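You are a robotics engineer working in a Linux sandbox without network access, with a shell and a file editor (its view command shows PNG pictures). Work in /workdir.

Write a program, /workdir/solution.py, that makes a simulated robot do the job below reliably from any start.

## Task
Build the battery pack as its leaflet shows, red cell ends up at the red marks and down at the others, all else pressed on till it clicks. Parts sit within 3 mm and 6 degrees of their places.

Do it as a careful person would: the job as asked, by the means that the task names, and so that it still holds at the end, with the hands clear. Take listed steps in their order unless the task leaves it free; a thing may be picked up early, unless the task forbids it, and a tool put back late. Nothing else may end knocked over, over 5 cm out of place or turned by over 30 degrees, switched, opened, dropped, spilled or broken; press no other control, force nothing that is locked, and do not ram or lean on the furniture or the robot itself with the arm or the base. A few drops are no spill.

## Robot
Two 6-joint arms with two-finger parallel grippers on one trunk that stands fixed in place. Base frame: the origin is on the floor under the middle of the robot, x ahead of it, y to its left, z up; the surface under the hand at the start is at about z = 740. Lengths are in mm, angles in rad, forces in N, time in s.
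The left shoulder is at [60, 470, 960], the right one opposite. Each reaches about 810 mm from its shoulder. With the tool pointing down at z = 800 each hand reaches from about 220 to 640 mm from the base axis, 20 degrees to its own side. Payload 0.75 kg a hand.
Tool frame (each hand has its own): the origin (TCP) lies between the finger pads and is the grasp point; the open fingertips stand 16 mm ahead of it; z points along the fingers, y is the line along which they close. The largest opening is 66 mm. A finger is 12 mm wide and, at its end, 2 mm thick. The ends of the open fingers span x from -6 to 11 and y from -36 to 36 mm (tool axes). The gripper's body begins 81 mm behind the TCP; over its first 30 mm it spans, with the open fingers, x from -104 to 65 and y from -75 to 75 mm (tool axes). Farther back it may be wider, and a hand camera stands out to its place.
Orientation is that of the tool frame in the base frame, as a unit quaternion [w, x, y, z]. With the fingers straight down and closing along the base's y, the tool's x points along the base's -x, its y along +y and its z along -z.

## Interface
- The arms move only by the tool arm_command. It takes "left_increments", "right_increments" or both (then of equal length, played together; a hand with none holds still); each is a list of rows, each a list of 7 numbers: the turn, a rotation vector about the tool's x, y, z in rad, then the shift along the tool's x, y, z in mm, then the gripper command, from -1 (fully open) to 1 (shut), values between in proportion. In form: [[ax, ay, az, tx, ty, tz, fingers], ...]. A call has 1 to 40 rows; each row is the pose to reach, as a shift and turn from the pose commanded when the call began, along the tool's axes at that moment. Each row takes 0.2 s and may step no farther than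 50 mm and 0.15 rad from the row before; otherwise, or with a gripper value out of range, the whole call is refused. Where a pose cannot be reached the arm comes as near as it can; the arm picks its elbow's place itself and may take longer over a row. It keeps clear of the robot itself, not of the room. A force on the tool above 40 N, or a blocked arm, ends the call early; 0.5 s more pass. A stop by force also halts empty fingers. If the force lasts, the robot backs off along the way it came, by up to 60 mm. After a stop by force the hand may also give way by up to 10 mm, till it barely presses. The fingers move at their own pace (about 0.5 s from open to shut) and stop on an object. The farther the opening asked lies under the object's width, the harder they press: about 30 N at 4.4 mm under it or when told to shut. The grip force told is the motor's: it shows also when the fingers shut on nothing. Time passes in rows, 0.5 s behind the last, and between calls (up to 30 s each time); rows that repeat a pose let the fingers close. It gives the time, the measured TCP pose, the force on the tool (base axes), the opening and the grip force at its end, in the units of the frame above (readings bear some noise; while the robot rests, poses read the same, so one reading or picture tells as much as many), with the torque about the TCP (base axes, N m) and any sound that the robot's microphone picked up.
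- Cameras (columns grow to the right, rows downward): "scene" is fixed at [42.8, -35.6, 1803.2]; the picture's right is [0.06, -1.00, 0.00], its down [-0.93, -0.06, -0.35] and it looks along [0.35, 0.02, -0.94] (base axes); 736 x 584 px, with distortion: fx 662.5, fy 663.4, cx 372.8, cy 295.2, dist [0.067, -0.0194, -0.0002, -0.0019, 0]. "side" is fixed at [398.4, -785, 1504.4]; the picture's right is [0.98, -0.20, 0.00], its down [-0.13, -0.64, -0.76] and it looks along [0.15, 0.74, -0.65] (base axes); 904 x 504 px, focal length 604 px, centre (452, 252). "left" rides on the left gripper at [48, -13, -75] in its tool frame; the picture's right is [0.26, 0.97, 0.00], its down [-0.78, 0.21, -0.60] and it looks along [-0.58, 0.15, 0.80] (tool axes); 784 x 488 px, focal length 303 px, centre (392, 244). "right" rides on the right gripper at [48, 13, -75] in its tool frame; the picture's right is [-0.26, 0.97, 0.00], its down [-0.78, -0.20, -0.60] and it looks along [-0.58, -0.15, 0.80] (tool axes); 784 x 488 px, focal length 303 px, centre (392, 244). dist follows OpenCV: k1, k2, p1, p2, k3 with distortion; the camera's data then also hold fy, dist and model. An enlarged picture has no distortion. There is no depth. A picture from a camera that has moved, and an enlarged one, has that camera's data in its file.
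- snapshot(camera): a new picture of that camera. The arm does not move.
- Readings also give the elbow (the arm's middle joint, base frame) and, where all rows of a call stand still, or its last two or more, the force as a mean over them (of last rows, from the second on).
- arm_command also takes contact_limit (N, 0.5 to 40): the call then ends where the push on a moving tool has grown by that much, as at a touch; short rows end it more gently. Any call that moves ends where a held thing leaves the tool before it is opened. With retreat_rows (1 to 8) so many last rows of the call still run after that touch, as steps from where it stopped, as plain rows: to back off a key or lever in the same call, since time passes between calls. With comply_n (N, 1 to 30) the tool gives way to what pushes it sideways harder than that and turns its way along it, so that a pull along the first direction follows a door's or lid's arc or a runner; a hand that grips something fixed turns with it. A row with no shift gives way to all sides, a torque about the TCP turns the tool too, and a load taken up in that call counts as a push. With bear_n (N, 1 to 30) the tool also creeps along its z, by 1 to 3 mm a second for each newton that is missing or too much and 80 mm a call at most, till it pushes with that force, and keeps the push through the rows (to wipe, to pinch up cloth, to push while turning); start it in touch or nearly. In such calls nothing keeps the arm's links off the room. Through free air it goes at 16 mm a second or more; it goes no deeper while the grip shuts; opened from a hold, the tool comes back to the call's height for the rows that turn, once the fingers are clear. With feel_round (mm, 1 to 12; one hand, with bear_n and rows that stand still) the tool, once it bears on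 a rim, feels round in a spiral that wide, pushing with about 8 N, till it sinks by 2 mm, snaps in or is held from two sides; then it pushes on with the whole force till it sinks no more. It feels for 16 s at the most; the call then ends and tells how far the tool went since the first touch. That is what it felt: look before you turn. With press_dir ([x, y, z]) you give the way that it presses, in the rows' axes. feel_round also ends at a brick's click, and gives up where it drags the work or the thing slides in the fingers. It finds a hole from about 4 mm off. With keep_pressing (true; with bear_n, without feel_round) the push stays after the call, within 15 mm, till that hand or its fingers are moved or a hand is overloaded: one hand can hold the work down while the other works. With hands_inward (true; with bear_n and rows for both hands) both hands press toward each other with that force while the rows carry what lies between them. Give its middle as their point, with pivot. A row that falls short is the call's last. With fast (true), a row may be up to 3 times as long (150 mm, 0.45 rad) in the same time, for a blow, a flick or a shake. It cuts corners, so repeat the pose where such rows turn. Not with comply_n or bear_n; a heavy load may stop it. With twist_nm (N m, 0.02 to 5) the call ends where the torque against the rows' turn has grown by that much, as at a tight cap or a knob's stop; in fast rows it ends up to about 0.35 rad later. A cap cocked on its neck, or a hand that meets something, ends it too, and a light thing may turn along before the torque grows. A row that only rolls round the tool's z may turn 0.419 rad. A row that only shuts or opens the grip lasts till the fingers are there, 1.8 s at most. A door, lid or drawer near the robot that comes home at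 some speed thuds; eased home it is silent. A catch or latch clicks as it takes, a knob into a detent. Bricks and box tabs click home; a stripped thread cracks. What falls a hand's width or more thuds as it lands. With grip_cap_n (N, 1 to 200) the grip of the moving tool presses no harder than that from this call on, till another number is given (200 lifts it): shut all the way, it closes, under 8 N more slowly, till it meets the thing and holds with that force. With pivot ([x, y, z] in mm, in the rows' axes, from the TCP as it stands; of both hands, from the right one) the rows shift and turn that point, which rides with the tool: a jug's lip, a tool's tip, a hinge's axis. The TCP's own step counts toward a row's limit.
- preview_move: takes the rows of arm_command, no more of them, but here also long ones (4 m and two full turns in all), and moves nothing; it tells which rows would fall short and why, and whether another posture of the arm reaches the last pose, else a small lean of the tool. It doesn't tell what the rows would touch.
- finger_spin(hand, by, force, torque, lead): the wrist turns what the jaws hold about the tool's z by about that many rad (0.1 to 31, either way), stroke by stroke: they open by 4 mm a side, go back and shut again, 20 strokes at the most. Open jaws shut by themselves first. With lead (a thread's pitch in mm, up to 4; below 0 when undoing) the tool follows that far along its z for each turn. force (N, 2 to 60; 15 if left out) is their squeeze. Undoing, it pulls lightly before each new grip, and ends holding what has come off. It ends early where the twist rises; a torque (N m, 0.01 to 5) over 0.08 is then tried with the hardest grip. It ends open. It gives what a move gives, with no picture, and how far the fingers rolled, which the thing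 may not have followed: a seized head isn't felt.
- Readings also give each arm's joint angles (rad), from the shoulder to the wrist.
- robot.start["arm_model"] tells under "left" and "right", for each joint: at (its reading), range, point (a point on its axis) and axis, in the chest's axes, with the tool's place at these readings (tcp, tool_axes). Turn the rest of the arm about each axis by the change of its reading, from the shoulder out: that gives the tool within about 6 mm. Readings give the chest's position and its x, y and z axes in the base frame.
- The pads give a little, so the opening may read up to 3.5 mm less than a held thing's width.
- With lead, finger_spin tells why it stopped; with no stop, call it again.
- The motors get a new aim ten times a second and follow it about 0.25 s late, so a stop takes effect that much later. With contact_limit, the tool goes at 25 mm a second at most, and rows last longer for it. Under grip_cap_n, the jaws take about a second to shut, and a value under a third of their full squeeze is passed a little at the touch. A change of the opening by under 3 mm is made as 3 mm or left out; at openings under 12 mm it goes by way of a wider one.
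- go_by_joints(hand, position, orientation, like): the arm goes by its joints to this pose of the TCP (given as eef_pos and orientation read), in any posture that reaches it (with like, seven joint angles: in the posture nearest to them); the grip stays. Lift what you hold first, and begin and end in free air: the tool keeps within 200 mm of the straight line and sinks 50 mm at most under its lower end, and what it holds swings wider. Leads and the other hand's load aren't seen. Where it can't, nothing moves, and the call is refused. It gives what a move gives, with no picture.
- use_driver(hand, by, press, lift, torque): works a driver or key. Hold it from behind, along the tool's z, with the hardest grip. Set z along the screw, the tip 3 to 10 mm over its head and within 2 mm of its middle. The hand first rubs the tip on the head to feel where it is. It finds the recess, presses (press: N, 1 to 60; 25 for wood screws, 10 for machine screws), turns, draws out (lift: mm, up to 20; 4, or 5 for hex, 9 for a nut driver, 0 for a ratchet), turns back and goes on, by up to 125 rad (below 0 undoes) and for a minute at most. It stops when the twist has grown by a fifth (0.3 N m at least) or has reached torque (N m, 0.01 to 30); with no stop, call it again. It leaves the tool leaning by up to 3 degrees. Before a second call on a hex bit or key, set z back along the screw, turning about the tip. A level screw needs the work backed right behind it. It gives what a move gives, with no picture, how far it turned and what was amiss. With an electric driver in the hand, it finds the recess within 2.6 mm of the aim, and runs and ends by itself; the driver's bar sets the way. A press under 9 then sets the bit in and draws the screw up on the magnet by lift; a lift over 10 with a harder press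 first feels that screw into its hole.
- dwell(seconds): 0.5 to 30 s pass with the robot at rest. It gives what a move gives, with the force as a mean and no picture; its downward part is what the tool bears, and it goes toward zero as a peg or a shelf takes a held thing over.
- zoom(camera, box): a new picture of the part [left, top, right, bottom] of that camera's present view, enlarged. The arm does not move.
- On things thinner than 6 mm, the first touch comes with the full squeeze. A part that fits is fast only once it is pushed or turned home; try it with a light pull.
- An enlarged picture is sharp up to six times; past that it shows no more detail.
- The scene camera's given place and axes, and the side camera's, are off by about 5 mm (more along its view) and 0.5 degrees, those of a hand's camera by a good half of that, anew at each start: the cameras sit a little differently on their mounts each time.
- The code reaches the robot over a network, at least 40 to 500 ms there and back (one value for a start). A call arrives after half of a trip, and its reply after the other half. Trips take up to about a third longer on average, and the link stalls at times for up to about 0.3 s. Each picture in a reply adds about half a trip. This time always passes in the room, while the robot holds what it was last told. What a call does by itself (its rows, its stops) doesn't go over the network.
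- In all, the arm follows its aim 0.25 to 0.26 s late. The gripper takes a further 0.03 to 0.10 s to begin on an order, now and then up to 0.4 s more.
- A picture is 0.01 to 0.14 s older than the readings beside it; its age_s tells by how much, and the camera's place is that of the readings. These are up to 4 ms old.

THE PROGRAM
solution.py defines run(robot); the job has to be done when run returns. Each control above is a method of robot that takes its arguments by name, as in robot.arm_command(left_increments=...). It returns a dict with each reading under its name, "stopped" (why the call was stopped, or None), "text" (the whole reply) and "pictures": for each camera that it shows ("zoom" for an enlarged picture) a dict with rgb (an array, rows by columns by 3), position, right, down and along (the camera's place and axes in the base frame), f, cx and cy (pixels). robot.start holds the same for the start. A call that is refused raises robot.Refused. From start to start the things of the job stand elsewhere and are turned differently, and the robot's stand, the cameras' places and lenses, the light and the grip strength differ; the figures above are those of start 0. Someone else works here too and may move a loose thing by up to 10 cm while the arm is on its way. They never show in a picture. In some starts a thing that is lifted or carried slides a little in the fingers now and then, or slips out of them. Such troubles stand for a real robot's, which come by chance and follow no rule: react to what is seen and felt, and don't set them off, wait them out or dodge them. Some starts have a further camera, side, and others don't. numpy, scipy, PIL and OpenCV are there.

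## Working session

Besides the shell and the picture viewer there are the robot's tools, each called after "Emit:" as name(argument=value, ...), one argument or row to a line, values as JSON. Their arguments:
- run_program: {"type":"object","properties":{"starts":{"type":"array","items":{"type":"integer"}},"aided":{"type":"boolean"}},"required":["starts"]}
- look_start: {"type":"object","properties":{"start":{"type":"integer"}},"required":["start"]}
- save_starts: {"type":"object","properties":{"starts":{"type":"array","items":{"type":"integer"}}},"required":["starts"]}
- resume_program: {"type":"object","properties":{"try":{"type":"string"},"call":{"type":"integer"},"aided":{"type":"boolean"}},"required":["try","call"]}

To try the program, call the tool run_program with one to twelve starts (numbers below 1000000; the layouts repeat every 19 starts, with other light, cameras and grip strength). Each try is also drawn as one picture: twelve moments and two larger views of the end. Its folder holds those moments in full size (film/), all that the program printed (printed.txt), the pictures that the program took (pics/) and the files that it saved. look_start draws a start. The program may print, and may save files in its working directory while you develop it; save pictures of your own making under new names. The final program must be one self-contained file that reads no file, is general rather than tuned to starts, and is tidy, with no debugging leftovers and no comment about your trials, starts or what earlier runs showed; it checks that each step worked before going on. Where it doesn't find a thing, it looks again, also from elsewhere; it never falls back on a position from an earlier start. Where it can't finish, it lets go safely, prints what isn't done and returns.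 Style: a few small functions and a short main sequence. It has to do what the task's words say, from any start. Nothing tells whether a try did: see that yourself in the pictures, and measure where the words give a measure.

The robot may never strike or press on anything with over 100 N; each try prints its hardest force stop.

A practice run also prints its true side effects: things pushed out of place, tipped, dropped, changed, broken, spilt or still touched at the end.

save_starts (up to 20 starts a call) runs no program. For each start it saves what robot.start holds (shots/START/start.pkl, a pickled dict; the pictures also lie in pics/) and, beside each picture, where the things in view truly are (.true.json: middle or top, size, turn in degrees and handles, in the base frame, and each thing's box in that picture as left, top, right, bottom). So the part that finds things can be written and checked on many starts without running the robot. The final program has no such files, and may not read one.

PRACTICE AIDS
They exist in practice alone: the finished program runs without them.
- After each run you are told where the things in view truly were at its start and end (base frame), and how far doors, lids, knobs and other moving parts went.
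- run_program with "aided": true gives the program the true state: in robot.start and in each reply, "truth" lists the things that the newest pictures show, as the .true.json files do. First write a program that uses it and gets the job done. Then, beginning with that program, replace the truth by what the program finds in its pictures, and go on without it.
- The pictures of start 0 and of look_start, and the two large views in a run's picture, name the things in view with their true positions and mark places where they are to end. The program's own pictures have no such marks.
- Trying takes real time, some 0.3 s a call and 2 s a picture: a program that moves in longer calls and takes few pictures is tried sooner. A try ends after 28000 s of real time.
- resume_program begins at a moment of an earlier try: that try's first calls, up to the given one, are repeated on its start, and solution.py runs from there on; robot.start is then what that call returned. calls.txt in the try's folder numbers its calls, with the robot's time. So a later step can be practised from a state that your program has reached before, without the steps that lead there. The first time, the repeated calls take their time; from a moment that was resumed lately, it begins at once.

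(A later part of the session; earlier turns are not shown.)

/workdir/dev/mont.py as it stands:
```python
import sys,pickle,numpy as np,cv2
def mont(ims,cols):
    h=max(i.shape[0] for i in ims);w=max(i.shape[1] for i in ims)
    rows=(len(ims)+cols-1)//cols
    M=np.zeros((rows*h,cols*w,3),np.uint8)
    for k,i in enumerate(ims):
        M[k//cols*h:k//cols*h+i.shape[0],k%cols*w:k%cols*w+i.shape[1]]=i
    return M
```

```bash
cd /workdir && cat src/a_geom.py src/b_fit.py src/c_parts.py
```

```text
import itertools

import cv2
import numpy as np
from scipy.optimize import least_squares
from scipy.spatial.transform import Rotation

# ---------------------------------------------------------------- poses (mm, rad)

X, Y, Z = np.eye(3)
DEG = np.pi / 180
norm = np.linalg.norm


def pose(turn=(0, 0, 0), at=(0, 0, 0)):
    """A 4x4 pose from a rotation vector or matrix and a position."""
    turn = np.asarray(turn, float)
    T = np.eye(4)
    T[:3, :3] = cv2.Rodrigues(turn)[0] if turn.ndim == 1 else turn
    T[:3, 3] = at
    return T


def shift(x=0, y=0, z=0):
    return pose(at=(x, y, z))


def inv(T):
    return pose(T[:3, :3].T, -T[:3, :3].T @ T[:3, 3])


def apply(T, points):
    return np.asarray(points, float) @ T[:3, :3].T + T[:3, 3]


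def twist(T):
    """Rotation vector and position of a pose, as six numbers."""
    return np.r_[Rotation.from_matrix(T[:3, :3]).as_rotvec(), T[:3, 3]]


def untwist(v):
    return pose(v[:3], v[3:])


def unit(v):
    return v / (norm(v, axis=-1, keepdims=True) + 1e-12)


# ---------------------------------------------------------------- shapes

class Shape:
    """Convex solids (corners, planes, colour), and short pieces of the edges that a camera may see on them.

    A row of edges holds middle, direction, the two faces' normals, length and whether
    the edge shows on the outline only (0), always (1) or off the outline only (2).
    """

    def __init__(self, edges, solids=()):
        self.edges, self.solids = edges, list(solids)

    def __add__(self, other):
        return Shape(np.vstack([self.edges, other.edges]), self.solids + other.solids)

    def at(self, T):
        edges = self.edges.copy()
        edges[:, :12] = (edges[:, :12].reshape(-1, 3) @ T[:3, :3].T).reshape(-1, 12)
        edges[:, :3] += T[:3, 3]
        return Shape(edges, [(apply(T, corners), planes @ inv(T), colour) for corners, planes, colour in self.solids])

    def dyed(self, colour):
        return Shape(self.edges, [(corners, planes, colour) for corners, planes, _ in self.solids])

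    def corners(self):
        return np.vstack([corners for corners, _, _ in self.solids])


NOTHING = Shape(np.zeros((0, 14)))


def cut(a, b, n1, n2, crisp):
    """Edges from a to b, cut into pieces of about 2.5 mm."""
    length = norm(b - a, axis=1)
    count = np.ceil(length / 2.513).astype(int)
    i = np.repeat(np.arange(len(a)), count)
    t = np.concatenate([(np.arange(n) + .5) / n for n in count])[:, None]
    return np.c_[a[i] + t * (b - a)[i], unit(b - a)[i], n1[i], n2[i], length[i] / count[i], crisp[i]]


def rect(w, d, z, r=0):
    """A rectangle at height z, its corners rounded by r."""
    arc = np.array([0, 30, 60, 90] if r else [0]) * DEG
    return np.array([[sx * (w / 2 - r) + r * np.cos(a + k * np.pi / 2),
                      sy * (d / 2 - r) + r * np.sin(a + k * np.pi / 2), z]
                     for k, (sx, sy) in enumerate([(1, 1), (-1, 1), (-1, -1), (1, -1)]) for a in arc])


def circle(diameter, z, n=24):
    a = np.arange(n) * 2 * np.pi / n
    return np.c_[diameter / 2 * np.cos(a), diameter / 2 * np.sin(a), np.full(n, z)]


def solid(*rings):
    """The convex solid through these rings, listed from the bottom up."""
    v = np.array(rings)
    nxt = np.roll(v, -1, 1)
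    side = unit(np.cross(nxt[1:] - v[:-1], v[1:] - nxt[:-1]))
    cap = np.broadcast_to(Z, v[:1].shape)
    faces = np.concatenate([-cap, side, cap])
    a, b, n1, n2 = (np.concatenate(pair).reshape(-1, 3) for pair in (
        (v, v[:-1]), (nxt, v[1:]), (faces[:-1], side), (faces[1:], np.roll(side, 1, 1))))
    normals = np.vstack([side.reshape(-1, 3), -Z, Z])
    corners = v.reshape(-1, 3)
    planes = np.c_[normals, -(corners @ normals.T).max(0)]
    return Shape(cut(a, b, n1, n2, (n1 * n2).sum(1) < .75), [(corners, planes, None)])


def box(w, d, z0, z1, r=0):
    if not r:
        return solid(rect(w, d, z0), rect(w, d, z1))
    steps = [(r * (1 - np.sin(a)), r * (1 - np.cos(a))) for a in np.array([10, 45, 90]) * DEG]
    heights = [(i, z0 + h) for i, h in steps] + [(i, z1 - h) for i, h in steps[::-1]]
    creases = box(w - .58 * r, d - .58 * r, z0 + .29 * r, z1 - .29 * r).edges
    creases[:, 13] = 2
    return solid(*[rect(w - 2 * i, d - 2 * i, z, r - i) for i, z in heights]) + Shape(creases)


def rod(*levels, n=24):
    """A round solid from (diameter, height) pairs."""
    return solid(*[circle(diameter, z, n) for diameter, z in levels])


def mark(ring):
    """The outline of a hole or a print on a face that looks up."""
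    up = np.broadcast_to(Z, ring.shape)
    return Shape(cut(ring, np.roll(ring, -1, 0), up, up, np.ones(len(ring))))


def row(shape, *places):
    return sum((shape.at(shift(*place)) for place in places), NOTHING)


def hidden(points, eye, solids, grow=-.15):
    """Which points have one of the solids between them and the eye."""
    out = np.zeros(len(points), bool)
    for _, planes, _ in solids:
        here = points @ planes[:, :3].T + planes[:, 3] - grow
        slope = planes[:, :3] @ eye + planes[:, 3] - grow - here
        t = -here / np.where(abs(slope) < 1e-9, 1e-9, slope)
        out |= np.where(slope < 0, t, 0).max(1).clip(0) < np.where(slope >= 0, t, 1).min(1).clip(None, 1)
    return out


# ---------------------------------------------------------------- fitting shapes to pictures

class View:
    """A picture, its camera's pose, and what may stand in the way."""

    def __init__(self, picture, T=None, screen=NOTHING):
        self.rgb, self.f = picture["rgb"], picture["f"]
        self.centre = np.array([picture["cx"], picture["cy"]]) - .5
        self.size = np.array(self.rgb.shape[1::-1])
        self.T = camera_pose(picture) if T is None else T
        self.screen = screen
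        self.tone = cv2.GaussianBlur(np.log(self.rgb.astype(np.float32) + 25), (0, 0), 1.0)

    def around(self, point, radius):
        """The part of the view within so many millimetres of a point."""
        uv, r = self.project(point), radius * self.scale(point)
        low = (uv - r).clip(0, self.size - 16).astype(int)
        high = (uv + r).clip(low + 16, self.size).astype(int)
        cx, cy = self.centre + .5 - low
        return View(dict(rgb=self.rgb[low[1]:high[1], low[0]:high[0]], f=self.f, cx=cx, cy=cy), self.T, self.screen)

    def project(self, points):
        local = apply(inv(self.T), points)
        return local[..., :2] / local[..., 2:].clip(1) * self.f + self.centre

    def cast(self, uv, height):
        """Where the rays through these pixels meet a level plane."""
        uv = np.asarray(uv, float)
        rays = np.concatenate([(uv - self.centre) / self.f, np.ones_like(uv[..., :1])], -1) @ self.T[:3, :3].T
        return self.T[:3, 3] + rays * (height - self.T[2, 3]) / rays[..., 2:]

    def scale(self, point):
        """Pixels per millimetre at a point."""
        return self.f / max(apply(inv(self.T), point)[2], 1)

    def paint(self, shape):
        """For each pixel, the number of the shape's solid that it shows, or -1."""
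        canvas = np.full(self.size[::-1], -1, np.int16)
        for i in np.argsort([corners[:, 2].max() for corners, _, _ in shape.solids]):
            hull = cv2.convexHull(self.project(shape.solids[i][0]).clip(-9999, 9999).astype(np.float32))
            cv2.fillConvexPoly(canvas, hull.round().astype(np.int32), int(i))
        return canvas

    def edges(self, shape, T):
        """The edge pieces in sight: point on the shape, pixel, normal, length in pixels."""
        e, eye = shape.edges, apply(inv(T), self.T[:3, 3])
        sight = unit(eye - e[:, :3])
        a, b = (sight * e[:, 6:9]).sum(1), (sight * e[:, 9:12]).sum(1)
        e = e[((a * b < 0) & (e[:, 13] < 2)) | ((e[:, 13] > 0) & (np.minimum(a, b) > .1 * e[:, 13]))]
        uv = self.project(apply(T, e[:, :3]))
        along = self.project(apply(T, e[:, :3] + e[:, 3:6] * e[:, 12:13])) - uv
        keep = ((uv > 3) & (uv < self.size - 4)).all(1)
        keep[keep] = ~hidden(e[keep, :3], eye, shape.solids)
        keep[keep] = ~hidden(apply(T, e[keep, :3]), self.T[:3, 3], self.screen.solids, .1)
        return e[keep, :3], uv[keep], unit(along[keep]) @ [[0, 1], [-1, 0]], norm(along[keep], axis=1)

    def nearest_edge(self, uv, normal, length, reach):
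        """How far along each normal the likeliest edge lies, and how clear it is (0 to 1)."""
        steps = np.arange(-np.ceil(reach) - 2, np.ceil(reach) + 3)
        across = uv[:, None] + steps[:, None] * normal[:, None]
        along = (normal @ [[0, -1], [1, 0]] * length[:, None])[:, None]
        profile = sum(cv2.remap(self.tone, (across + k * along).astype(np.float32), None, cv2.INTER_LINEAR,
                                borderMode=cv2.BORDER_REPLICATE) for k in np.linspace(-.4, .4, 5)) / 5
        slope = norm(profile[:, 2:] - profile[:, :-2], axis=2)
        before, peak, after = slope[:, :-2], slope[:, 1:-1], slope[:, 2:]
        clear = peak ** 2 / (peak ** 2 + .1 ** 2) * (peak >= np.maximum(before, after))
        offset = steps[2:-2] + ((before - after) / np.minimum(before - 2 * peak + after, -1e-6) / 2).clip(-1, 1)
        best = (clear * peak ** .25 * np.exp(-(offset / reach) ** 2)).argmax(1)
        rows = np.arange(len(uv))
        return offset[rows, best], clear[rows, best]

    def edge_maps(self, shrink):
        """How clearly an edge with each of eight normals shows, in a picture so much smaller."""
        tone = cv2.resize(self.tone, None, fx=1 / shrink, fy=1 / shrink, interpolation=cv2.INTER_AREA)
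        gx, gy = (cv2.Sobel(tone, cv2.CV_32F, i, 1 - i) / 4 for i in (1, 0))
        xx, xy, yy = ((a * b).sum(2) for a, b in ((gx, gx), (gx, gy), (gy, gy)))
        maps = [((xx - yy) * np.cos(2 * a) + 2 * xy * np.sin(2 * a) - .4 * (xx + yy)).clip(0) / (xx + yy + .02)
                for a in np.arange(8) * np.pi / 8]
        return [cv2.GaussianBlur(m.astype(np.float32), (0, 0), 1.0) for m in maps]


def camera_pose(picture):
    axes = np.c_[picture["right"], picture["down"], picture["along"]]
    return pose(Rotation.from_matrix(axes).as_matrix(), picture["position"])


def spread(turn, slide, axes=np.eye(3)):
    """Information matrix for a pose known to so many degrees and millimetres about and along these axes."""
    A = np.kron(np.eye(2), axes)
    return A @ np.diag(1 / np.r_[np.ones(3) * turn * DEG, np.ones(3) * slide] ** 2) @ A.T


def refine(views, shape, T, prior, info, reaches=(2.5, 1.6, 1, .6, .4)):
    """Pull a shape's pose onto the edges in the views. Gives pose, share of edges found, information."""
    A = np.kron(np.eye(2), prior[:3, :3])
    info = A.T @ info @ A
    for reach in reaches:
        found = []
        for view in views:
            points, uv, normal, length = view.edges(shape, T)
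            if len(points) > 5:
                scale = view.scale(apply(T, points.mean(0)))
                pixels = max(reach * scale, 2.5)
                offset, clear = view.nearest_edge(uv, normal, length, pixels)
                found.append((view, points, normal, (uv * normal).sum(1) + offset, clear, length, scale, pixels))
        if not found:
            return T, 0., 0 * info
        for _ in range(3):
            seen, pull, hits, total = np.zeros((6, 6)), np.zeros(6), 0, 0
            for view, points, normal, target, clear, length, scale, pixels in found:
                local = inv(view.T) @ T
                p = apply(local, points)
                miss = target - (view.project(apply(T, points)) * normal).sum(1)
                grad = np.c_[normal, -(normal * p[:, :2]).sum(1) / p[:, 2]] * view.f / p[:, 2:] @ local[:3, :3]
                J = np.c_[np.cross(points, grad), grad]
                sigma = .4 + .1 * scale
                w = clear * length / scale / 5 / sigma ** 2 / (1 + (miss / (.4 * pixels)) ** 2) ** 2
                seen += J.T @ (J * w[:, None])
                pull += J.T @ (miss * w)
                hits += (clear * length * np.exp(-(miss / (2 * sigma)) ** 2)).sum()
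                total += length.sum()
            T = T @ untwist(np.linalg.solve(seen + info, pull - info @ twist(inv(prior) @ T)))
    return T, hits / total, seen


def sweep(view, shape, guesses, radius, count):
    """Slide each guessed pose across the picture by up to radius; gives the best (score, pose) pairs."""
    middle = shape.edges[:, :3].mean(0)
    scale = view.scale(apply(guesses[0], middle))
    shrink = max(scale / 2, 1)
    r = int(radius * scale / shrink) + 1
    maps = [np.pad(m, r + 1) for m in view.edge_maps(shrink)]
    results = []
    for T in guesses:
        _, uv, normal, length = view.edges(shape, T)
        kinds = np.round(np.arctan2(normal[:, 1], normal[:, 0]) * 8 / np.pi).astype(int) % 8
        score = np.zeros((2 * r + 1, 2 * r + 1), np.float32)
        for (u, v), kind, w in zip(np.round((uv + .5) / shrink + .5).astype(int), kinds, length.astype(np.float32)):
            score += w * maps[kind][v:v + 2 * r + 1, u:u + 2 * r + 1]
        score /= length.sum() + 10 * scale
        tops = np.argwhere(score >= cv2.dilate(score, np.ones((5, 5))))
        for v, u in tops[np.argsort(-score[tuple(tops.T)])[:count]]:
            results.append((score[v, u], pose(at=view.T[:3, :2] @ [u - r, v - r] * shrink / scale) @ T))
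    return sorted(results, key=lambda pair: -pair[0])[:count]
# ---------------------------------------------------------------- the parts

TABLE, MAT = 740, 751
TIP = np.array([3.6, 0, 16])  # middle of the fingertips' edge, in the tool frame
UPRIGHT, ON_HEAD = np.eye(4), pose(X * np.pi)
ON_X, ON_Y = pose(Y * np.pi / 2), pose(X * np.pi / 2)


class Kind:
    """A kind of part: its shape, how it can lie, the turns that leave it alike, and how it can be held.

    A pinch is a point between two faces, their normal and their distance.
    Lead is how far the part goes into its seat, stand how high the tray holds it.
    """

    def __init__(self, name, shape, colour, rests, turns=1, pinches=(), lead=0, stand=0):
        self.name, self.shape, self.colour, self.rests = name, shape, colour, rests
        self.lead, self.stand = lead, stand
        self.corners = shape.corners()
        self.middle = (self.corners.min(0) + self.corners.max(0)) / 2
        self.size = np.ptp(self.corners, axis=0)
        self.turns = np.array([pose(Z * 2 * np.pi * k / turns) for k in range(turns)])
        grips = []
        for (point, axis, width), pitch, side, depth in itertools.product(
                pinches, np.arange(0, 360, 7.5) * DEG, (1, -1), (5, 2.5, 0, -2)):
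            ahead = pose(axis * pitch)[:3, :3] @ np.roll(axis, 1)
            R = np.c_[np.cross(side * axis, ahead), side * axis, ahead]
            grips.append((pose(R, point + depth * ahead - R @ TIP), width, depth))
        self.grips, self.widths, self.depths = (np.array([grip[i] for grip in grips]) for i in range(3))

    def lying(self, turn, x, y, ground):
        """The pose with this turn that has its middle over (x, y) and rests on the ground."""
        middle = apply(turn, self.middle)
        return shift(x - middle[0], y - middle[1], ground - apply(turn, self.corners)[:, 2].min()) @ turn


def plug(name, colour, size, pins, extra=NOTHING, rests=(ON_X, ON_Y, UPRIGHT, ON_HEAD)):
    """A small block with pins under it."""
    w, d, h = size
    pinches = [(Z * h / 2, X, w), (Z * h / 2, Y, d)]
    return Kind(name, box(w, d, 0, h, 1).dyed(colour) + pins + extra, colour, rests, 2, pinches, 8)


def blades(apart, width):
    blade = solid(rect(.5, .55 * width, -8), rect(1.2, width, -6), rect(1.2, width, 0))
    return row(blade, (apart / 2,), (-apart / 2,))


def socket(x, colour, apart, width):
    return (box(21, 21, 1.6, 12.2).dyed(colour) + row(mark(rect(1.6, width, 12.2)), (apart / 2,), (-apart / 2,))).at(shift(x))


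POSTS = (-57, 10), (57, -4)
HOLES = [(21 * i, y) for i in range(-2, 3) for y in (-10.5, 10.5)]
HOLDER = Kind("holder", box(130, 54, 0, 44, 3).dyed("black") + row(mark(circle(20.4, 44)), *HOLES)
              + row(mark(rect(8.75, 5, 44.2)), *[(21 * i, -23.25) for i in range(-2, 3)])
              + mark(rect(88.3, 14, 27.2)).at(shift(z=25.4) @ ON_Y)
              + row(rod((7.7, 44), (7.7, 72.5)) + rod((3.7, 72.5), (3.7, 76.8), (1, 80.8), n=12), *POSTS),
              "black", [UPRIGHT])
CELL = Kind("cell", rod((16.6, -32.5), (18.2, -31.7), (18.2, 23.5)).dyed("green")
            + rod((18.2, 23.5), (18.2, 31.7), (16.6, 32.5)).dyed("red") + mark(circle(13.2, 32.5)).at(ON_HEAD),
            "green", [UPRIGHT, ON_HEAD, ON_Y], 24, [(Z * z, X, 18.2) for z in (-22, 22)], 37)
BOARD = Kind("board", box(122, 43.8, 0, 1.6) + row(mark(circle(4.9, 1.6, 12)), *POSTS)
             + socket(-34, "yellow", 8.9, 5.5) + socket(0, "black", 12, 8.3) + socket(34, "white", 8, 4.4),
             "yellow", [UPRIGHT], 1, [(Z * 7.5, Y, 21)], 8.3, 10)
FUSE = plug("fuse", "yellow", (19, 10, 13), blades(8.8, 5.2))
BLOCK = plug("terminal block", "black", (26, 30, 21), blades(12, 8), row(mark(rect(2, 22.4, 21)), (-8,), (0,), (8,)))
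GAUGE = plug("gauge", "white", (16, 24, 20), blades(8, 4.2), row(mark(rect(7.2, 3, 20)), *[(0, y) for y in (-6.9, -2.3, 2.3, 6.9)]))
BUTTON = plug("button", "black", (14, 22, 9), solid(rect(3.6, 9.6, -8), rect(6, 12, -6.8), rect(6, 12, 0)).dyed("black"))
LID = Kind("lid", box(130, 54, 0, 60).dyed("yellow") + row(box(80, 3.5, 60, 63.5), (0, 20.5), (0, -20.5))
           + mark(rect(28.7, 32.7, 60)) + row(mark(rect(18.7, 26.7, 60)), (34,)) + row(mark(rect(6.5, 12.3, 60)), (54,), (-54,)),
           "yellow", [UPRIGHT], 1, [(Z * 48, Y, 54)], 62)
```

```bash
cd /workdir && cat src/d_scene.py
```

```text
# ---------------------------------------------------------------- the table, as the scene camera shows it

# log red/green, log blue/green and log brightness, each against the mat's, and their spreads
COLOURS = dict(mat=(0, 0, -.1, .09, .08, .3), wood=(.38, -.4, 0, .07, .09, .25), white=(.22, -.15, .48, .06, .07, .2),
               black=(.2, -.09, -.85, .06, .07, .33), yellow=(.38, -.88, .05, .12, .2, .4),
               green=(-.45, -.4, -.4, .25, .15, .35), red=(1.2, -.15, -.3, .35, .15, .35))
GRID = np.stack(np.meshgrid(np.arange(200., 800, 2), np.arange(-520., 520, 2), indexing="ij"), -1)
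RAIL, FIXTURE = 22, 20  # how high the tray's end rails and its rings and stands are, over the mat


def cell_of(points):
    """Where points lie in the grid of the height maps."""
    return ((np.asarray(points)[..., :2] - GRID[0, 0]) / 2 + .5).astype(int).clip(0, np.array(GRID.shape[:2]) - 1)


def heights_at(heights, points):
    at = cell_of(points)
    return heights[at[..., 0], at[..., 1]]


def with_shape(heights, shape):
    """A height map with a shape put on it."""
    heights = heights.copy()
    for corners, _, _ in shape.solids:
        layer = cv2.fillConvexPoly(np.zeros_like(heights), cv2.convexHull(cell_of(corners)[:, ::-1].astype(np.int32)),
                                   float(corners[:, 2].max()))
        np.maximum(heights, layer, out=heights)
    return heights


def grown(image, radius):
    return cv2.dilate(image, cv2.getStructuringElement(cv2.MORPH_ELLIPSE, (2 * radius + 1,) * 2))


def opened(mask, size):
    return cv2.morphologyEx(mask.astype(np.uint8), cv2.MORPH_OPEN, np.ones((size, size)))


def hull_of(mask, least):
    """The convex hull round all patches of a mask that have so many pixels."""
    _, labels, stats, _ = cv2.connectedComponentsWithStats(mask)
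    points = cv2.findNonZero(mask * (stats[labels, cv2.CC_STAT_AREA] >= least))
    return np.zeros_like(mask) if points is None else cv2.fillConvexPoly(np.zeros_like(mask), cv2.convexHull(points), 1)


def panorama(robot):
    """The work area in one picture, put together from enlarged ones."""
    whole = View(robot.snapshot(camera="scene")["pictures"]["scene"])
    uv = whole.project(list(itertools.product((220, 730), (-450, 450), (TABLE, TABLE + 80))))
    low, high, tile = uv.min(0).clip(0), uv.max(0).clip(None, whole.size), whole.size // 4
    counts = np.ceil((high - low - 6) / (tile - 6)).astype(int)
    corners = itertools.product(*(np.linspace(a, b, n).astype(int) for a, b, n in zip(low, high - tile, counts)))
    return stitch([robot.zoom(camera="scene", box=np.r_[corner, corner + tile].tolist())["pictures"]["zoom"]
                   for corner in corners])


def stitch(tiles):
    f = tiles[0]["f"]
    spans = np.array([(np.outer((0, 1), tile["rgb"].shape[1::-1]) - (tile["cx"], tile["cy"])) * f / tile["f"] for tile in tiles])
    low = spans.min((0, 1))
    width, height = (spans.max((0, 1)) - low).astype(int)
    rgb = np.full((height, width, 3), 110, np.uint8)
    for tile, span in zip(tiles, spans):
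        k = f / tile["f"]
        cv2.warpAffine(tile["rgb"], np.c_[k * np.eye(2), span[0] - low + (k - 1) / 2], (width, height), rgb,
                       cv2.INTER_LINEAR, cv2.BORDER_TRANSPARENT)
    return dict(tiles[0], rgb=rgb, cx=-low[0], cy=-low[1])


def colour_odds(rgb, mat):
    """For each colour, how likely each pixel has it."""
    tone = np.log((cv2.blur(rgb, (3, 3)) + np.float32(10)) / (np.float32(mat) + 10))
    traits = tone[..., 0] - tone[..., 1], tone[..., 2] - tone[..., 1], tone.mean(2).clip(-1)
    odds = {name: (1 + sum(((t - c[i]) / c[i + 3]) ** 2 for i, t in enumerate(traits)) / 6) ** -4 for name, c in COLOURS.items()}
    total = sum(odds.values()) + .005
    return {name: o / total for name, o in odds.items()}


class Thing:
    def __init__(self, kind, T):
        self.kind, self.T = kind, T

    def shape(self):
        return self.kind.shape.at(self.T)

    def middle(self):
        return apply(self.T, self.kind.middle)


class Survey:
    """One look over the table: the ground, the fixtures on it, and a search for parts."""

    def __init__(self, picture, correction):
        self.view = View(picture, correction @ camera_pose(picture))
        plan = self.plan(self.view.rgb, MAT).astype(float)
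        self.mat_colour = np.median(plan[(plan[..., 2] > 1.15 * plan[..., 0]) & (plan[..., 1] > 1.1 * plan[..., 0])], 0)
        odds = colour_odds(self.plan(self.view.rgb, MAT), self.mat_colour)
        _, labels, stats, _ = cv2.connectedComponentsWithStats(opened(odds["mat"] > .6, 3))
        middle, size, angle = cv2.minAreaRect(GRID[labels == 1 + stats[1:, cv2.CC_STAT_AREA].argmax()].astype(np.float32))
        tray = pose(Z * (angle + 90 * (size[0] < size[1])) * DEG, (*middle, 0))
        self.ground = with_shape(np.full(GRID.shape[:2], TABLE, np.float32), box(max(size), min(size) + 4, 0, MAT).at(tray))
        rails = row(box(14, min(size) + 8, 0, MAT + RAIL), (max(size) / 2 + 6,), (-max(size) / 2 - 6,))
        wood = opened(colour_odds(self.plan(self.view.rgb, MAT + FIXTURE / 2), self.mat_colour)["wood"] > .5, 2)
        wood = cv2.morphologyEx(wood, cv2.MORPH_CLOSE, np.ones((7, 7))) * (-grown(-self.ground, 10) == MAT)
        leaflet = hull_of(opened(odds["white"] > .5, 2) * (self.ground == TABLE) * (GRID[..., 0] > middle[0]), 400)
        self.fixed = with_shape(self.ground + FIXTURE * wood + 4 * np.cumsum(leaflet, 0, np.float32), rails.at(tray))
        dark = (odds["black"] + odds["mat"] > .4) & (self.ground == TABLE)
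        self.table = (leaflet + opened(dark, 20) == 0) & (abs(GRID[..., 1] - middle[1]) < max(size) / 2 + 110)
        self.odds = colour_odds(self.view.rgb, self.mat_colour)

    def plan(self, image, height):
        """The picture laid onto the grid at some height."""
        points = np.dstack([GRID, np.full(GRID.shape[:2], height)])
        return cv2.remap(cv2.blur(image, (3, 3)), self.view.project(points).astype(np.float32), None, cv2.INTER_LINEAR)

    def blobs(self, kind, taken, count):
        """The likeliest places of patches with the kind's colour and size."""
        patch = np.vstack([corners for corners, _, colour in kind.shape.solids if colour == kind.colour])
        size = np.sort(np.ptp(patch, axis=0))
        height = MAT + size[1] / 2
        odds = -grown(-grown(self.plan(self.odds[kind.colour] * ~taken, height) * self.table, 1), 1)
        inner, outer = (cv2.blur(odds, (int(n) // 2 | 1,) * 2) for n in (.8 * size[1], 1.5 * size[2] + 10))
        score = inner - outer
        tops = np.argwhere((score >= grown(score, int(size[1] / 3))) & (score > .1))
        tops = tops[np.argsort(-score[tuple(tops.T)])[:count]]
        return [np.r_[GRID[i, j], height] for i, j in tops], patch.mean(0)

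    def colour_match(self, thing, taken):
        """How well the picture has the thing's colours inside its outline, and not around it."""
        view, shape = self.view.around(thing.middle(), norm(thing.kind.size)), thing.shape()
        u, v = (self.view.centre - view.centre).round().astype(int)
        window = np.s_[v:v + view.size[1], u:u + view.size[0]]
        canvas, free = view.paint(shape), ~taken[window]
        shares = [self.odds[colour][window][(canvas == i) & free] for i, (_, _, colour) in enumerate(shape.solids) if colour]
        sizes = np.sqrt([share.size for share in shares]) + 1e-6
        inside = sum(share.sum() / size for share, size in zip(shares, sizes)) / sizes.sum()
        rim = (grown(np.uint8(canvas >= 0), 7) > grown(np.uint8(canvas >= 0), 2)) & free
        return inside - self.odds[thing.kind.colour][window][rim].sum() / (rim.sum() + 1)

    def examine(self, kind, point, anchor, taken):
        """The best score and pose for a part whose anchor shows at this point."""
        view, results = self.view.around(point, norm(kind.size) + 15), []
        for rest in kind.rests:
            guesses = []
            for turn in yaws(kind, rest):
                T = kind.lying(turn, *point[:2], heights_at(self.ground, point) + kind.stand)
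                at = apply(T, anchor)
                guesses.append(pose(at=view.cast(view.project(point), at[2]) - at) @ T)
            for T, quality in match_resting([view], kind, guesses, 5 + kind.size.max() / 3, 1):
                results.append((quality + self.colour_match(Thing(kind, T), taken), T))
        return max(results, key=lambda result: result[0])

    def find(self, kind, count, others):
        """Up to count parts of a kind that are not among the other things, the clearest first."""
        found, known = [], {}
        while len(found) < count:
            self.view.screen = sum((thing.shape() for thing in others + found), NOTHING)
            taken = grown(self.view.paint(self.view.screen), 3) >= 0
            points, anchor = self.blobs(kind, taken, 8)
            score, T = 0, None
            for point in map(tuple, points):
                if point not in known:
                    known[point] = self.examine(kind, np.array(point), anchor, taken)
                score, T = max((score, T), known[point], key=lambda result: result[0])
                if score > 1.2:
                    break
            if score < .7:
                break
            found.append(Thing(kind, T))
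            found[-1].score = score
            known = {point: result for point, result in known.items() if norm(point - found[-1].middle()) > 60}
        return found


def yaws(kind, rest):
    """The turns about the vertical that a part lying this way may have."""
    alike = len(kind.turns) if abs(rest[2, 2]) > .9 else 1
    return [pose(Z * a) @ rest for a in np.arange(0, 2 * np.pi / alike, (15 if kind.size.max() < 100 else 5) * DEG)]


def match_resting(views, kind, guesses, radius, give):
    """Fit the best few guesses for a resting part; give is how unsure its height and tilt are."""
    results = []
    for _, T in sweep(views[0], kind.shape, guesses, radius, 3):
        middle, level = apply(T, kind.middle), apply(guesses[0], kind.middle)[2]
        T = pose(at=views[0].cast(views[0].project(middle), level) - middle) @ T
        results.append(refine(views, kind.shape, T, T, spread(np.array([give, give, 10]), np.array([5, 5, give])))[:2])
    return results
```

```bash
cd /workdir && cat src/e_arm.py src/f_plan.py dev/x6.py dev/lib.py
```

```text
# ---------------------------------------------------------------- the arms

UPPER, FORE, WRIST = np.array([60., 0, 300]), 300, 199.7
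LOW = np.array([-3.05, -1.81, .04, -3.05, -1.83, -3.05])
HIGH = np.array([3.05, 1.22, 3.1, 3.05, 2.19, 3.05])
FLANGE = ON_X[:3, :3]


def about(axis, angles):
    return Rotation.from_rotvec(np.multiply.outer(angles, axis).reshape(-1, 3)).as_matrix().reshape(np.shape(angles) + (3, 3))


def hand_pose(at, heading, lean, roll=0):
    """A tool that leans from straight down toward a heading; with no roll the camera is on its lower side."""
    return pose(about(Z, heading) @ about(Y, np.pi - lean) @ about(Z, roll), at)


def fingers(width):
    def ring(z, x0, x1, y0, y1):
        return rect(x1 - x0, y1 - y0, z) + [(x0 + x1) / 2, (y0 + y1 + width) / 2, 0]
    middle = ring(-25, -15.5, 19, 3.8, 17)
    finger = solid(middle, ring(16, -1.4, 8.65, 0, 1.5)) + solid(ring(-81, -20, 21, 4, 30), ring(-45, -18, 21, 6, 28), middle)
    return finger + finger.at(pose(Z * np.pi) @ np.diag([-1, 1, 1, 1]))


def lattice(*spans):
    return np.array(list(itertools.product(*(np.linspace(a, b, 2 + int((b - a) / 20)) for a, b in spans))))


BODY = np.vstack([lattice((-25, 25), (-75, 75), (-111, -81)), lattice((-104, -30), (-22, 22), (-123, -85)),
                  lattice((30, 65), (-32, 32), (-100, -72)), lattice((-38, 38), (-35, 35), (-220, -111))])


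class Arm:
    """One arm. Poses are true ones: the readings are corrected by what calibration found."""

    def __init__(self, robot, hand):
        self.robot, self.hand, self.side = robot, hand, 1 if hand == "left" else -1
        self.shoulder = np.array([60, 470 * self.side, 960])
        self.errors = np.zeros(12)  # of the joints' zeros, then of the camera's mount
        self.reply, self.opening, self.load = robot.start, 66, NOTHING
        self.aim = self.reading()
        self.mount = inv(self.aim) @ camera_pose(robot.start["pictures"][hand])
        self.lens = robot.start["pictures"][hand]
        self.home = hand_pose((290, 540 * self.side, 1000), 0, 0)

    def forward(self, q):
        q, s = np.moveaxis(q, -1, 0), -self.side
        upper = about(Z, s * q[0]) @ about(Y, q[1])
        fore = upper @ about(Y, q[2] - np.pi / 2)
        T = np.zeros(q.shape[1:] + (4, 4)) + np.eye(4)
        T[..., :3, :3] = fore @ about(X, s * q[3]) @ about(Y, q[4]) @ about(X, s * q[5]) @ FLANGE
        T[..., :3, 3] = self.shoulder + upper @ UPPER + FORE * fore[..., 0] + WRIST * T[..., :3, 2]
        return T

    def inverse(self, T):
        """Joint angles for tool poses, and by how many millimetres the arm could reach farther."""
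        wrist, s, upper = T[..., :3, 3] - WRIST * T[..., :3, 2] - self.shoulder, -self.side, norm(UPPER)
        far = norm(wrist, axis=-1)
        waist, rise = np.arctan2(wrist[..., 1], wrist[..., 0]), np.arcsin(wrist[..., 2] / far)
        up, down = (np.arccos(((a * a + far * far - b * b) / (2 * a * far)).clip(-1, 1)) for a, b in ((upper, FORE), (FORE, upper)))
        lift = np.arctan2(UPPER[2], UPPER[0]) - rise - up
        M = about(Y, rise - down) @ about(Z, -waist) @ T[..., :3, :3] @ FLANGE.T
        q = [s * waist, lift, down - rise - lift + np.pi / 2, s * np.arctan2(M[..., 1, 0], -M[..., 2, 0]),
             np.arccos(M[..., 0, 0].clip(-1, 1)), s * np.arctan2(M[..., 0, 1], M[..., 0, 2])]
        return np.stack(q, -1), upper + FORE - far

    def ease(self, T):
        """How far tool poses are from the arm's limits: 0 is just usable, 1 is comfortable."""
        q, spare = self.inverse(T)
        q = q - self.errors[:6]
        limits = np.minimum(q - LOW, HIGH - q).min(-1)
        return np.min([(spare - 6) / 35, (limits - .08) / .25, (q[..., 4] - .2) / .4], 0).clip(None, 1)

    def reading(self):
        w, x, y, z = self.reply[self.hand + "_orientation"]
        return pose(Rotation.from_quat([x, y, z, w]).as_matrix(), self.reply[self.hand + "_eef_pos"])

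    def joints(self):
        return np.delete(self.reply[self.hand + "_joint angles"], 2)

    def width(self):
        return self.reply[self.hand + "_width"]

    def corrected(self, reading, q):
        return reading @ inv(self.forward(q)) @ self.forward(q + self.errors[:6])

    def tool(self):
        return self.corrected(self.reading(), self.joints())

    def camera(self, picture, q):
        return self.corrected(camera_pose(picture) @ inv(self.mount), q) @ self.mount @ untwist(self.errors[6:])

    def look(self, point, radius):
        """An enlarged view of what is within some millimetres of a point."""
        whole = View(self.lens, self.tool() @ self.mount @ untwist(self.errors[6:]))
        half = (whole.size / whole.size[1] * max(radius * whole.scale(point) * 1.15, 41)).clip(None, whole.size / 2)
        middle = whole.project(point).clip(half, whole.size - half)
        frame = np.r_[middle - half, middle + half].astype(int).tolist()
        picture = self.robot.zoom(camera=self.hand, box=frame)["pictures"]["zoom"]
        view = View(picture, self.camera(picture, self.joints()), self.fingers())
        view.picture = picture
        return view

    def fingers(self):
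        return fingers(self.width()).at(self.tool())

    def facing(self, point, heading, lean, roll, distance):
        """The tool pose at which the camera looks straight at a point."""
        camera = hand_pose((0, 0, 0), heading, lean, roll) @ self.mount
        return hand_pose(point - distance * camera[:3, 2] - camera[:3, 3], heading, lean, roll)

    def swing(self, q, tries=3):
        """Go by the joints, in halves where the robot refuses the whole way."""
        T = self.forward(q)
        try:
            self.reply = self.robot.go_by_joints(
                hand=self.hand, position=T[:3, 3].tolist(), like=np.insert(q, 2, 0).tolist(),
                orientation=np.roll(Rotation.from_matrix(T[:3, :3]).as_quat(), 1).tolist())
        except self.robot.Refused:
            if not tries:
                raise Setback("the way is refused")
            self.swing((self.joints() + q) / 2, tries - 1)
            self.swing(q, tries - 1)
        self.aim = self.reading() if self.reply["stopped"] else T

    def travel(self, T, heights):
        """Go to a pose in free air, by way of a higher one where the height map asks for it."""
        start, end = self.joints() + self.errors[:6], self.inverse(T)[0]
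        if norm(twist(inv(self.aim) @ self.forward(end - self.errors[:6]))) < 1e-3:
            return
        points, heights = np.vstack([BODY, (fingers(self.opening) + self.load).corners()]), grown(heights, 8)
        for lift in (0, .1, .2, .3, .45):
            via = (start + end) / 2 - np.eye(6)[1] * lift
            room = clearance(self.forward(np.vstack([np.linspace(start, via, 12), np.linspace(via, end, 12)])), points, heights)
            if room.min() > min(25, room[0] - 3, room[-1] - 3):
                break
        for q in [via, end] if lift else [end]:
            self.swing(q - self.errors[:6])

    def glide(self, aim, step=30, hold=0, **options):
        """Command a straight move of at most step millimetres a row, with the fingers at the set opening."""
        move = twist(inv(self.aim) @ aim)
        count = min(int(max(norm(move[:3]) / .12, norm(move[3:]) / step)) + 1, 40 - hold)
        rows = [[*(move * min(k / count, 1)).tolist(), 1 - self.opening / 33] for k in range(1, count + hold + 1)]
        self.reply = self.robot.arm_command(**{self.hand + "_increments": rows}, **options)
        self.aim = self.reading() if self.reply["stopped"] or "bear_n" in options else aim
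        return self.reply

    def move(self, T, step=30, **options):
        """Go straight to a pose, without making up for friction."""
        return self.glide(self.forward(self.inverse(T)[0] - self.errors[:6]), step, **options)

    def set_fingers(self, opening):
        self.opening = min(opening, 66)
        self.glide(self.aim, hold=2)

    def miss(self, T, point):
        """The turn, and the shift of a point that rides with the tool, that are still missing to a pose."""
        now = self.tool()
        return np.r_[twist(T @ inv(now))[:3], apply(T, point) - apply(now, point)]

    def nudge(self, miss, point):
        """Change the aim by a turn about a point that rides with the tool, and a shift."""
        at = apply(self.aim, point)
        return self.glide(pose(miss[:3], at + miss[3:]) @ pose(at=-at) @ self.aim, 12)

    def settle(self, T, point=TIP, tolerance=.7):
        """Bring a point that rides with the tool over its place at a pose, at about its height."""
        for _ in range(12):
            miss = self.miss(T, point)
            if norm(miss[3:5]) < tolerance and norm(miss[:3]) < tolerance * DEG and -3 < miss[5] < 3:
                return True
            self.nudge(miss * [.7, .7, .7, .8, .8, .8 if miss[5] < 3 else 2], point)
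        return False

    def lower(self, T, point=TIP, step=4, lean=8):
        """Go down to a pose in steps, keeping over it. Gives the height left where something holds the tool up."""
        stuck = 0
        for _ in range(40):
            miss = self.miss(T, point)
            if miss[5] > -.7 or stuck >= lean or self.reply["stopped"]:
                break
            drop = min(-miss[5] + .3 * stuck, step)
            self.nudge(np.r_[miss[:5] * (.2 if stuck else .6), -drop], point)
            stuck = stuck + drop if self.miss(T, point)[5] - miss[5] < drop / 3 else 0
        return -self.miss(T, point)[5]


class Setback(Exception):
    """A step did not work out."""


def clearance(tools, points, heights):
    """For each tool pose, how high the lowest of its points is over a height map."""
    placed = points @ np.swapaxes(tools[..., :3, :3], -1, -2) + tools[..., None, :3, 3]
    return (placed[..., 2] - heights_at(heights, placed)).min(-1)


def calibration_poses(arm, point, heights, count=8):
    """Poses that look at a point with the wrist turned in many ways."""
    heading = np.arctan2(*(point - arm.shoulder)[1::-1])
    poses = np.array([arm.facing(point, heading + a * DEG, lean * DEG, roll * DEG, distance) for a, lean, roll, distance
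                      in itertools.product((-50, -25, 0, 25, 50), (15, 30, 45, 60), range(0, 360, 45), (190, 230, 280))])
    points = np.vstack([BODY, fingers(66).corners()])
    poses = poses[(arm.ease(poses) > .2) & (clearance(poses, points, grown(heights, 25)) > 45)]
    joints = arm.inverse(poses)[0] * [1, 1, 1, 1, 2, 1]
    chosen = [joints[:, 5].argmin()]
    while len(chosen) < count:
        chosen.append(norm(joints[:, None] - joints[chosen], axis=2).min(1).argmax())
    return poses[sorted(chosen, key=lambda i: joints[i, 5])]


def calibrate(arms, holder, heights):
    """Find each arm's joint and camera errors, and the holder's true pose, from many views of the holder."""
    shots, loose = [], spread(6, 20)
    for arm in arms:
        for T in calibration_poses(arm, holder.middle(), heights):
            arm.travel(T, heights)
            view = arm.look(holder.middle(), 80)
            guesses = sweep(view, HOLDER.shape, [holder.T @ pose(Z * a * DEG) for a in range(-8, 9, 2)], 45, 5)
            seen, quality, info = max((refine([view], HOLDER.shape, G, G, loose, (4, 3, 2, 1.5, 1, .6, .4))
                                       for _, G in guesses), key=lambda fit: fit[1])
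            if quality > .5:
                shots.append([arm, view, arm.joints(), inv(view.T) @ seen, info])
        arm.travel(arm.home, heights)
    if min(sum(shot[0] is arm for shot in shots) for arm in arms) < 4:
        raise Setback("the hand cameras do not show the holder")
    first = pose(Z * twist(holder.T)[2], (*holder.T[:2, 3], MAT))
    sigma = np.r_[np.tile(np.r_[np.array([.6, .6, .6, 2, 2, 2.5, .3, .3, .3]) * DEG, 2.5, 2.5, 5], 2), 2 * DEG, 15, 15]

    def residuals(x):
        arms[0].errors, arms[1].errors, (yaw, dx, dy) = np.split(x * sigma, [12, 24])
        holder.T = first @ pose(Z * yaw, (dx, dy, 0))
        return np.concatenate([weight @ twist(inv(arm.camera(view.picture, q) @ seen) @ holder.T)
                               for (arm, view, q, seen, _), weight in zip(shots, weights)] + [x])

    x, floor = np.zeros(len(sigma)), np.linalg.inv(spread(.12, .12))
    for _ in range(3):
        weights = [np.linalg.cholesky(np.linalg.inv(np.linalg.inv(shot[4] + loose) + floor)).T for shot in shots]
        x = least_squares(residuals, x, loss="soft_l1", f_scale=2, max_nfev=12).x
        residuals(x)
        for shot in shots:
            arm, view, q = shot[:3]
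            view.T = arm.camera(view.picture, q)
            seen, _, shot[4] = refine([view], HOLDER.shape, holder.T, holder.T, loose, (1.5, 1, .6, .4))
            shot[3] = inv(view.T) @ seen
    return shots
# ---------------------------------------------------------------- choosing grips

PLAY = 4  # how far each open finger stands off the part
NEVER = -np.inf


def raised(T, height):
    T = np.array(T)
    T[..., 2, 3] += height
    return T


def finger_points(width):
    points = np.vstack([fingers(w).edges[::2, :3] for w in (width, min(width + 2 * PLAY, 66))])
    return np.vstack([points[points[:, 2] > 8], points[points[:, 2] <= 8][::3], fingers(width + 2 * PLAY).corners()])


def overhead(tools, kind, grips, ceiling):
    """The tool poses, raised till hand and part are clear of everything on the table."""
    parts = tools @ np.linalg.inv(grips)
    lowest = np.minimum((BODY @ tools[..., 2, :3, None])[..., 0].min(-1) + tools[..., 2, 3],
                        (kind.corners @ parts[..., 2, :3, None])[..., 0].min(-1) + parts[..., 2, 3])
    return raised(tools, (ceiling - lowest).clip(20))


class Room:
    """What is in the way of a hand, as height maps with narrow and wide margins."""

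    def __init__(self, heights):
        self.heights = heights
        self.ceiling = heights[GRID[..., 0] < 630].max() + 22
        self.narrow, self.fair, self.wide = (grown(heights, r) for r in (1, 4, 8))

    def rate(self, arms, kind, places, wanted=True, slack=0):
        """Rate each arm, place, turn of the part and grip. Also gives how far over its place the part is let go."""
        tools = places[:, None, None] @ kind.turns[:, None] @ kind.grips
        scores, gaps = np.full((len(arms),) + tools.shape[:3], NEVER), np.zeros(tools.shape[:3])
        usable = wanted & (tools[..., 2, 2] < -.2) & (abs(tools[..., 2, 1]) < (.1 if len(kind.turns) > 2 else .6))
        for width in np.unique(kind.widths):
            index = np.argwhere(usable & (kind.widths == width))
            T = tools[tuple(index.T)]
            above = overhead(T, kind, kind.grips[index[:, 2]], self.ceiling)
            ease = np.array([np.minimum(arm.ease(T), arm.ease(above) + .15)
                             - 9 * (abs(arm.inverse(T)[0] - arm.inverse(above)[0]).max(-1) > 1.2) for arm in arms])
            keep = ease.max(0) > 0
            index, T, ease, points = index[keep], T[keep], ease[:, keep], finger_points(width)
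            gap = (1 - np.minimum(clearance(T, points, self.narrow), clearance(T, BODY, self.fair) - 6)).clip(0)
            keep = gap <= slack
            index, T, ease, gap = index[keep], raised(T[keep], gap[keep]), ease[:, keep], gap[keep]
            score = (1.5 * np.sqrt(ease.clip(0)) - gap / 15 - .5 * T[:, 2, 2] - 3 * T[:, 2, 1] ** 2 + kind.depths[index[:, 2]] / 10
                     + clearance(T, points, self.fair).clip(-6, 3) / 8 + clearance(T, BODY, self.wide).clip(-10, 25) / 35)
            scores[(slice(None), *index.T)] = np.where(ease > 0, score, NEVER)
            gaps[tuple(index.T)] = gap
        return scores, gaps


class Plan:
    """An arm, and for both ends of a move the part's pose as the grip takes it and the tool's."""

    def __init__(self, arms, kind, start, end, here, there, gaps):
        total = here.max(1) + there.max(1)
        a, g = np.unravel_index(total.argmax(), total.shape)
        i, j = here[a, :, g].argmax(), there[a, :, g].argmax()
        self.score, self.arm, self.grip, self.width = total[a, g], arms[a], kind.grips[g], kind.widths[g]
        self.start, self.end, self.gap = start @ kind.turns[i], end @ kind.turns[j], gaps[j, g]
import pickle, time
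LOG=[]
class Spy:
    def __init__(s,r): s.r=r;s.start=r.start;s.Refused=r.Refused;s.n=0
    def __getattr__(s,name):
        def f(**k):
            s.n+=1;r=getattr(s.r,name)(**k);LOG.append((s.n,name,k,{a:b for a,b in r.items() if a!='pictures'}));return r
        return f
np.set_printoptions(suppress=True,linewidth=200,precision=2)
def fmt(T): v=twist(T);return '%s %s'%((v[:3]/DEG).round(1),v[3:].round(1))
def run(robot):
    robot=Spy(robot)
    try: main(robot)
    finally: pickle.dump(LOG,open('log.pkl','wb'))
def main(robot):
    arms=[Arm(robot,h) for h in('left','right')]
    for a in arms: a.travel(a.home,np.full(GRID.shape[:2],850,np.float32))
    pic=panorama(robot);S=Survey(pic,np.eye(4));things=[]
    for kind,n in((HOLDER,1),(LID,1),(BOARD,1),(CELL,10),(BLOCK,1),(FUSE,1),(GAUGE,1),(BUTTON,2)): things+=S.find(kind,n,things)
    h=with_shape(S.fixed,sum((t.shape() for t in things),NOTHING));H0=things[0].T.copy()
    t=time.time();shots=calibrate(arms,things[0],h);print('calib',time.time()-t,arms[1].reply['t'],robot.n,fmt(H0),fmt(things[0].T))
    for a in arms: print(a.errors[:9]/DEG,a.errors[9:])
    e=np.array([twist(inv(v.T@seen@shift(z=44))@things[0].T@shift(z=44)) for _,v,_,seen,_ in shots]);e[:,:3]/=DEG;print(len(e),np.sqrt((e**2).mean(0)),abs(e).max(0))
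    pickle.dump(dict(errors=[a.errors for a in arms],mounts=[a.mount for a in arms],lens=[a.lens for a in arms],H0=H0,H=things[0].T,pic=pic,things=[(t.kind.name,t.T) for t in things]),open('state.pkl','wb'))
import sys,glob,json,pickle,time
sys.path.insert(0,'/workdir/dev')
from mont import mont
for _f in sorted(glob.glob('/workdir/src/*.py')): exec(compile(open(_f).read(),_f,'exec'))
np.set_printoptions(suppress=True,linewidth=200,precision=2)
def rundir(n): return sorted(glob.glob('/workdir/runs/%03d_*'%n))[0]
def pic(run,n):
    f=glob.glob(rundir(run)+'/pics/%03d_*.png'%n)[0];p=json.load(open(f[:-4]+'.json'));p['rgb']=cv2.imread(f)[:,:,::-1].copy();return p
def draw(view,items,gamma=.7,text='',sc=1,crop=None):
    im=(255*(view.rgb[:,:,::-1]/255)**gamma).astype(np.uint8).copy()
    if sc!=1: im=cv2.resize(im,None,fx=sc,fy=sc,interpolation=cv2.INTER_CUBIC if sc>1 else cv2.INTER_AREA)
    for k,(shape,T) in enumerate(items):
        _,uv,n,l=view.edges(shape,T);t=n@[[0,-1],[1,0]]*l[:,None]*.25
        for a,b in zip(uv-t,uv+t): cv2.line(im,tuple((((a+.5)*sc-.5)*16).astype(int)),tuple((((b+.5)*sc-.5)*16).astype(int)),[(255,0,255),(0,255,0),(255,255,0),(0,0,255)][k%4],1,cv2.LINE_AA,4)
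    if crop is not None:
        u,v=(view.project(crop[0])*sc).astype(int);r=crop[1];im=np.pad(im,((r,r),(r,r),(0,0)));u=np.clip(u,0,im.shape[1]-2*r);v=np.clip(v,0,im.shape[0]-2*r);im=im[v:v+2*r,u:u+2*r].copy()
    cv2.putText(im,text,(5,18),0,.55,(0,0,255),2)
    return im
def show(ims,cols,name='a'): cv2.imwrite('/workdir/v/%s.png'%name,mont(ims,cols))
def fmt(T): v=twist(T);return '%s %s'%((v[:3]/DEG).round(1),v[3:].round(1))
```

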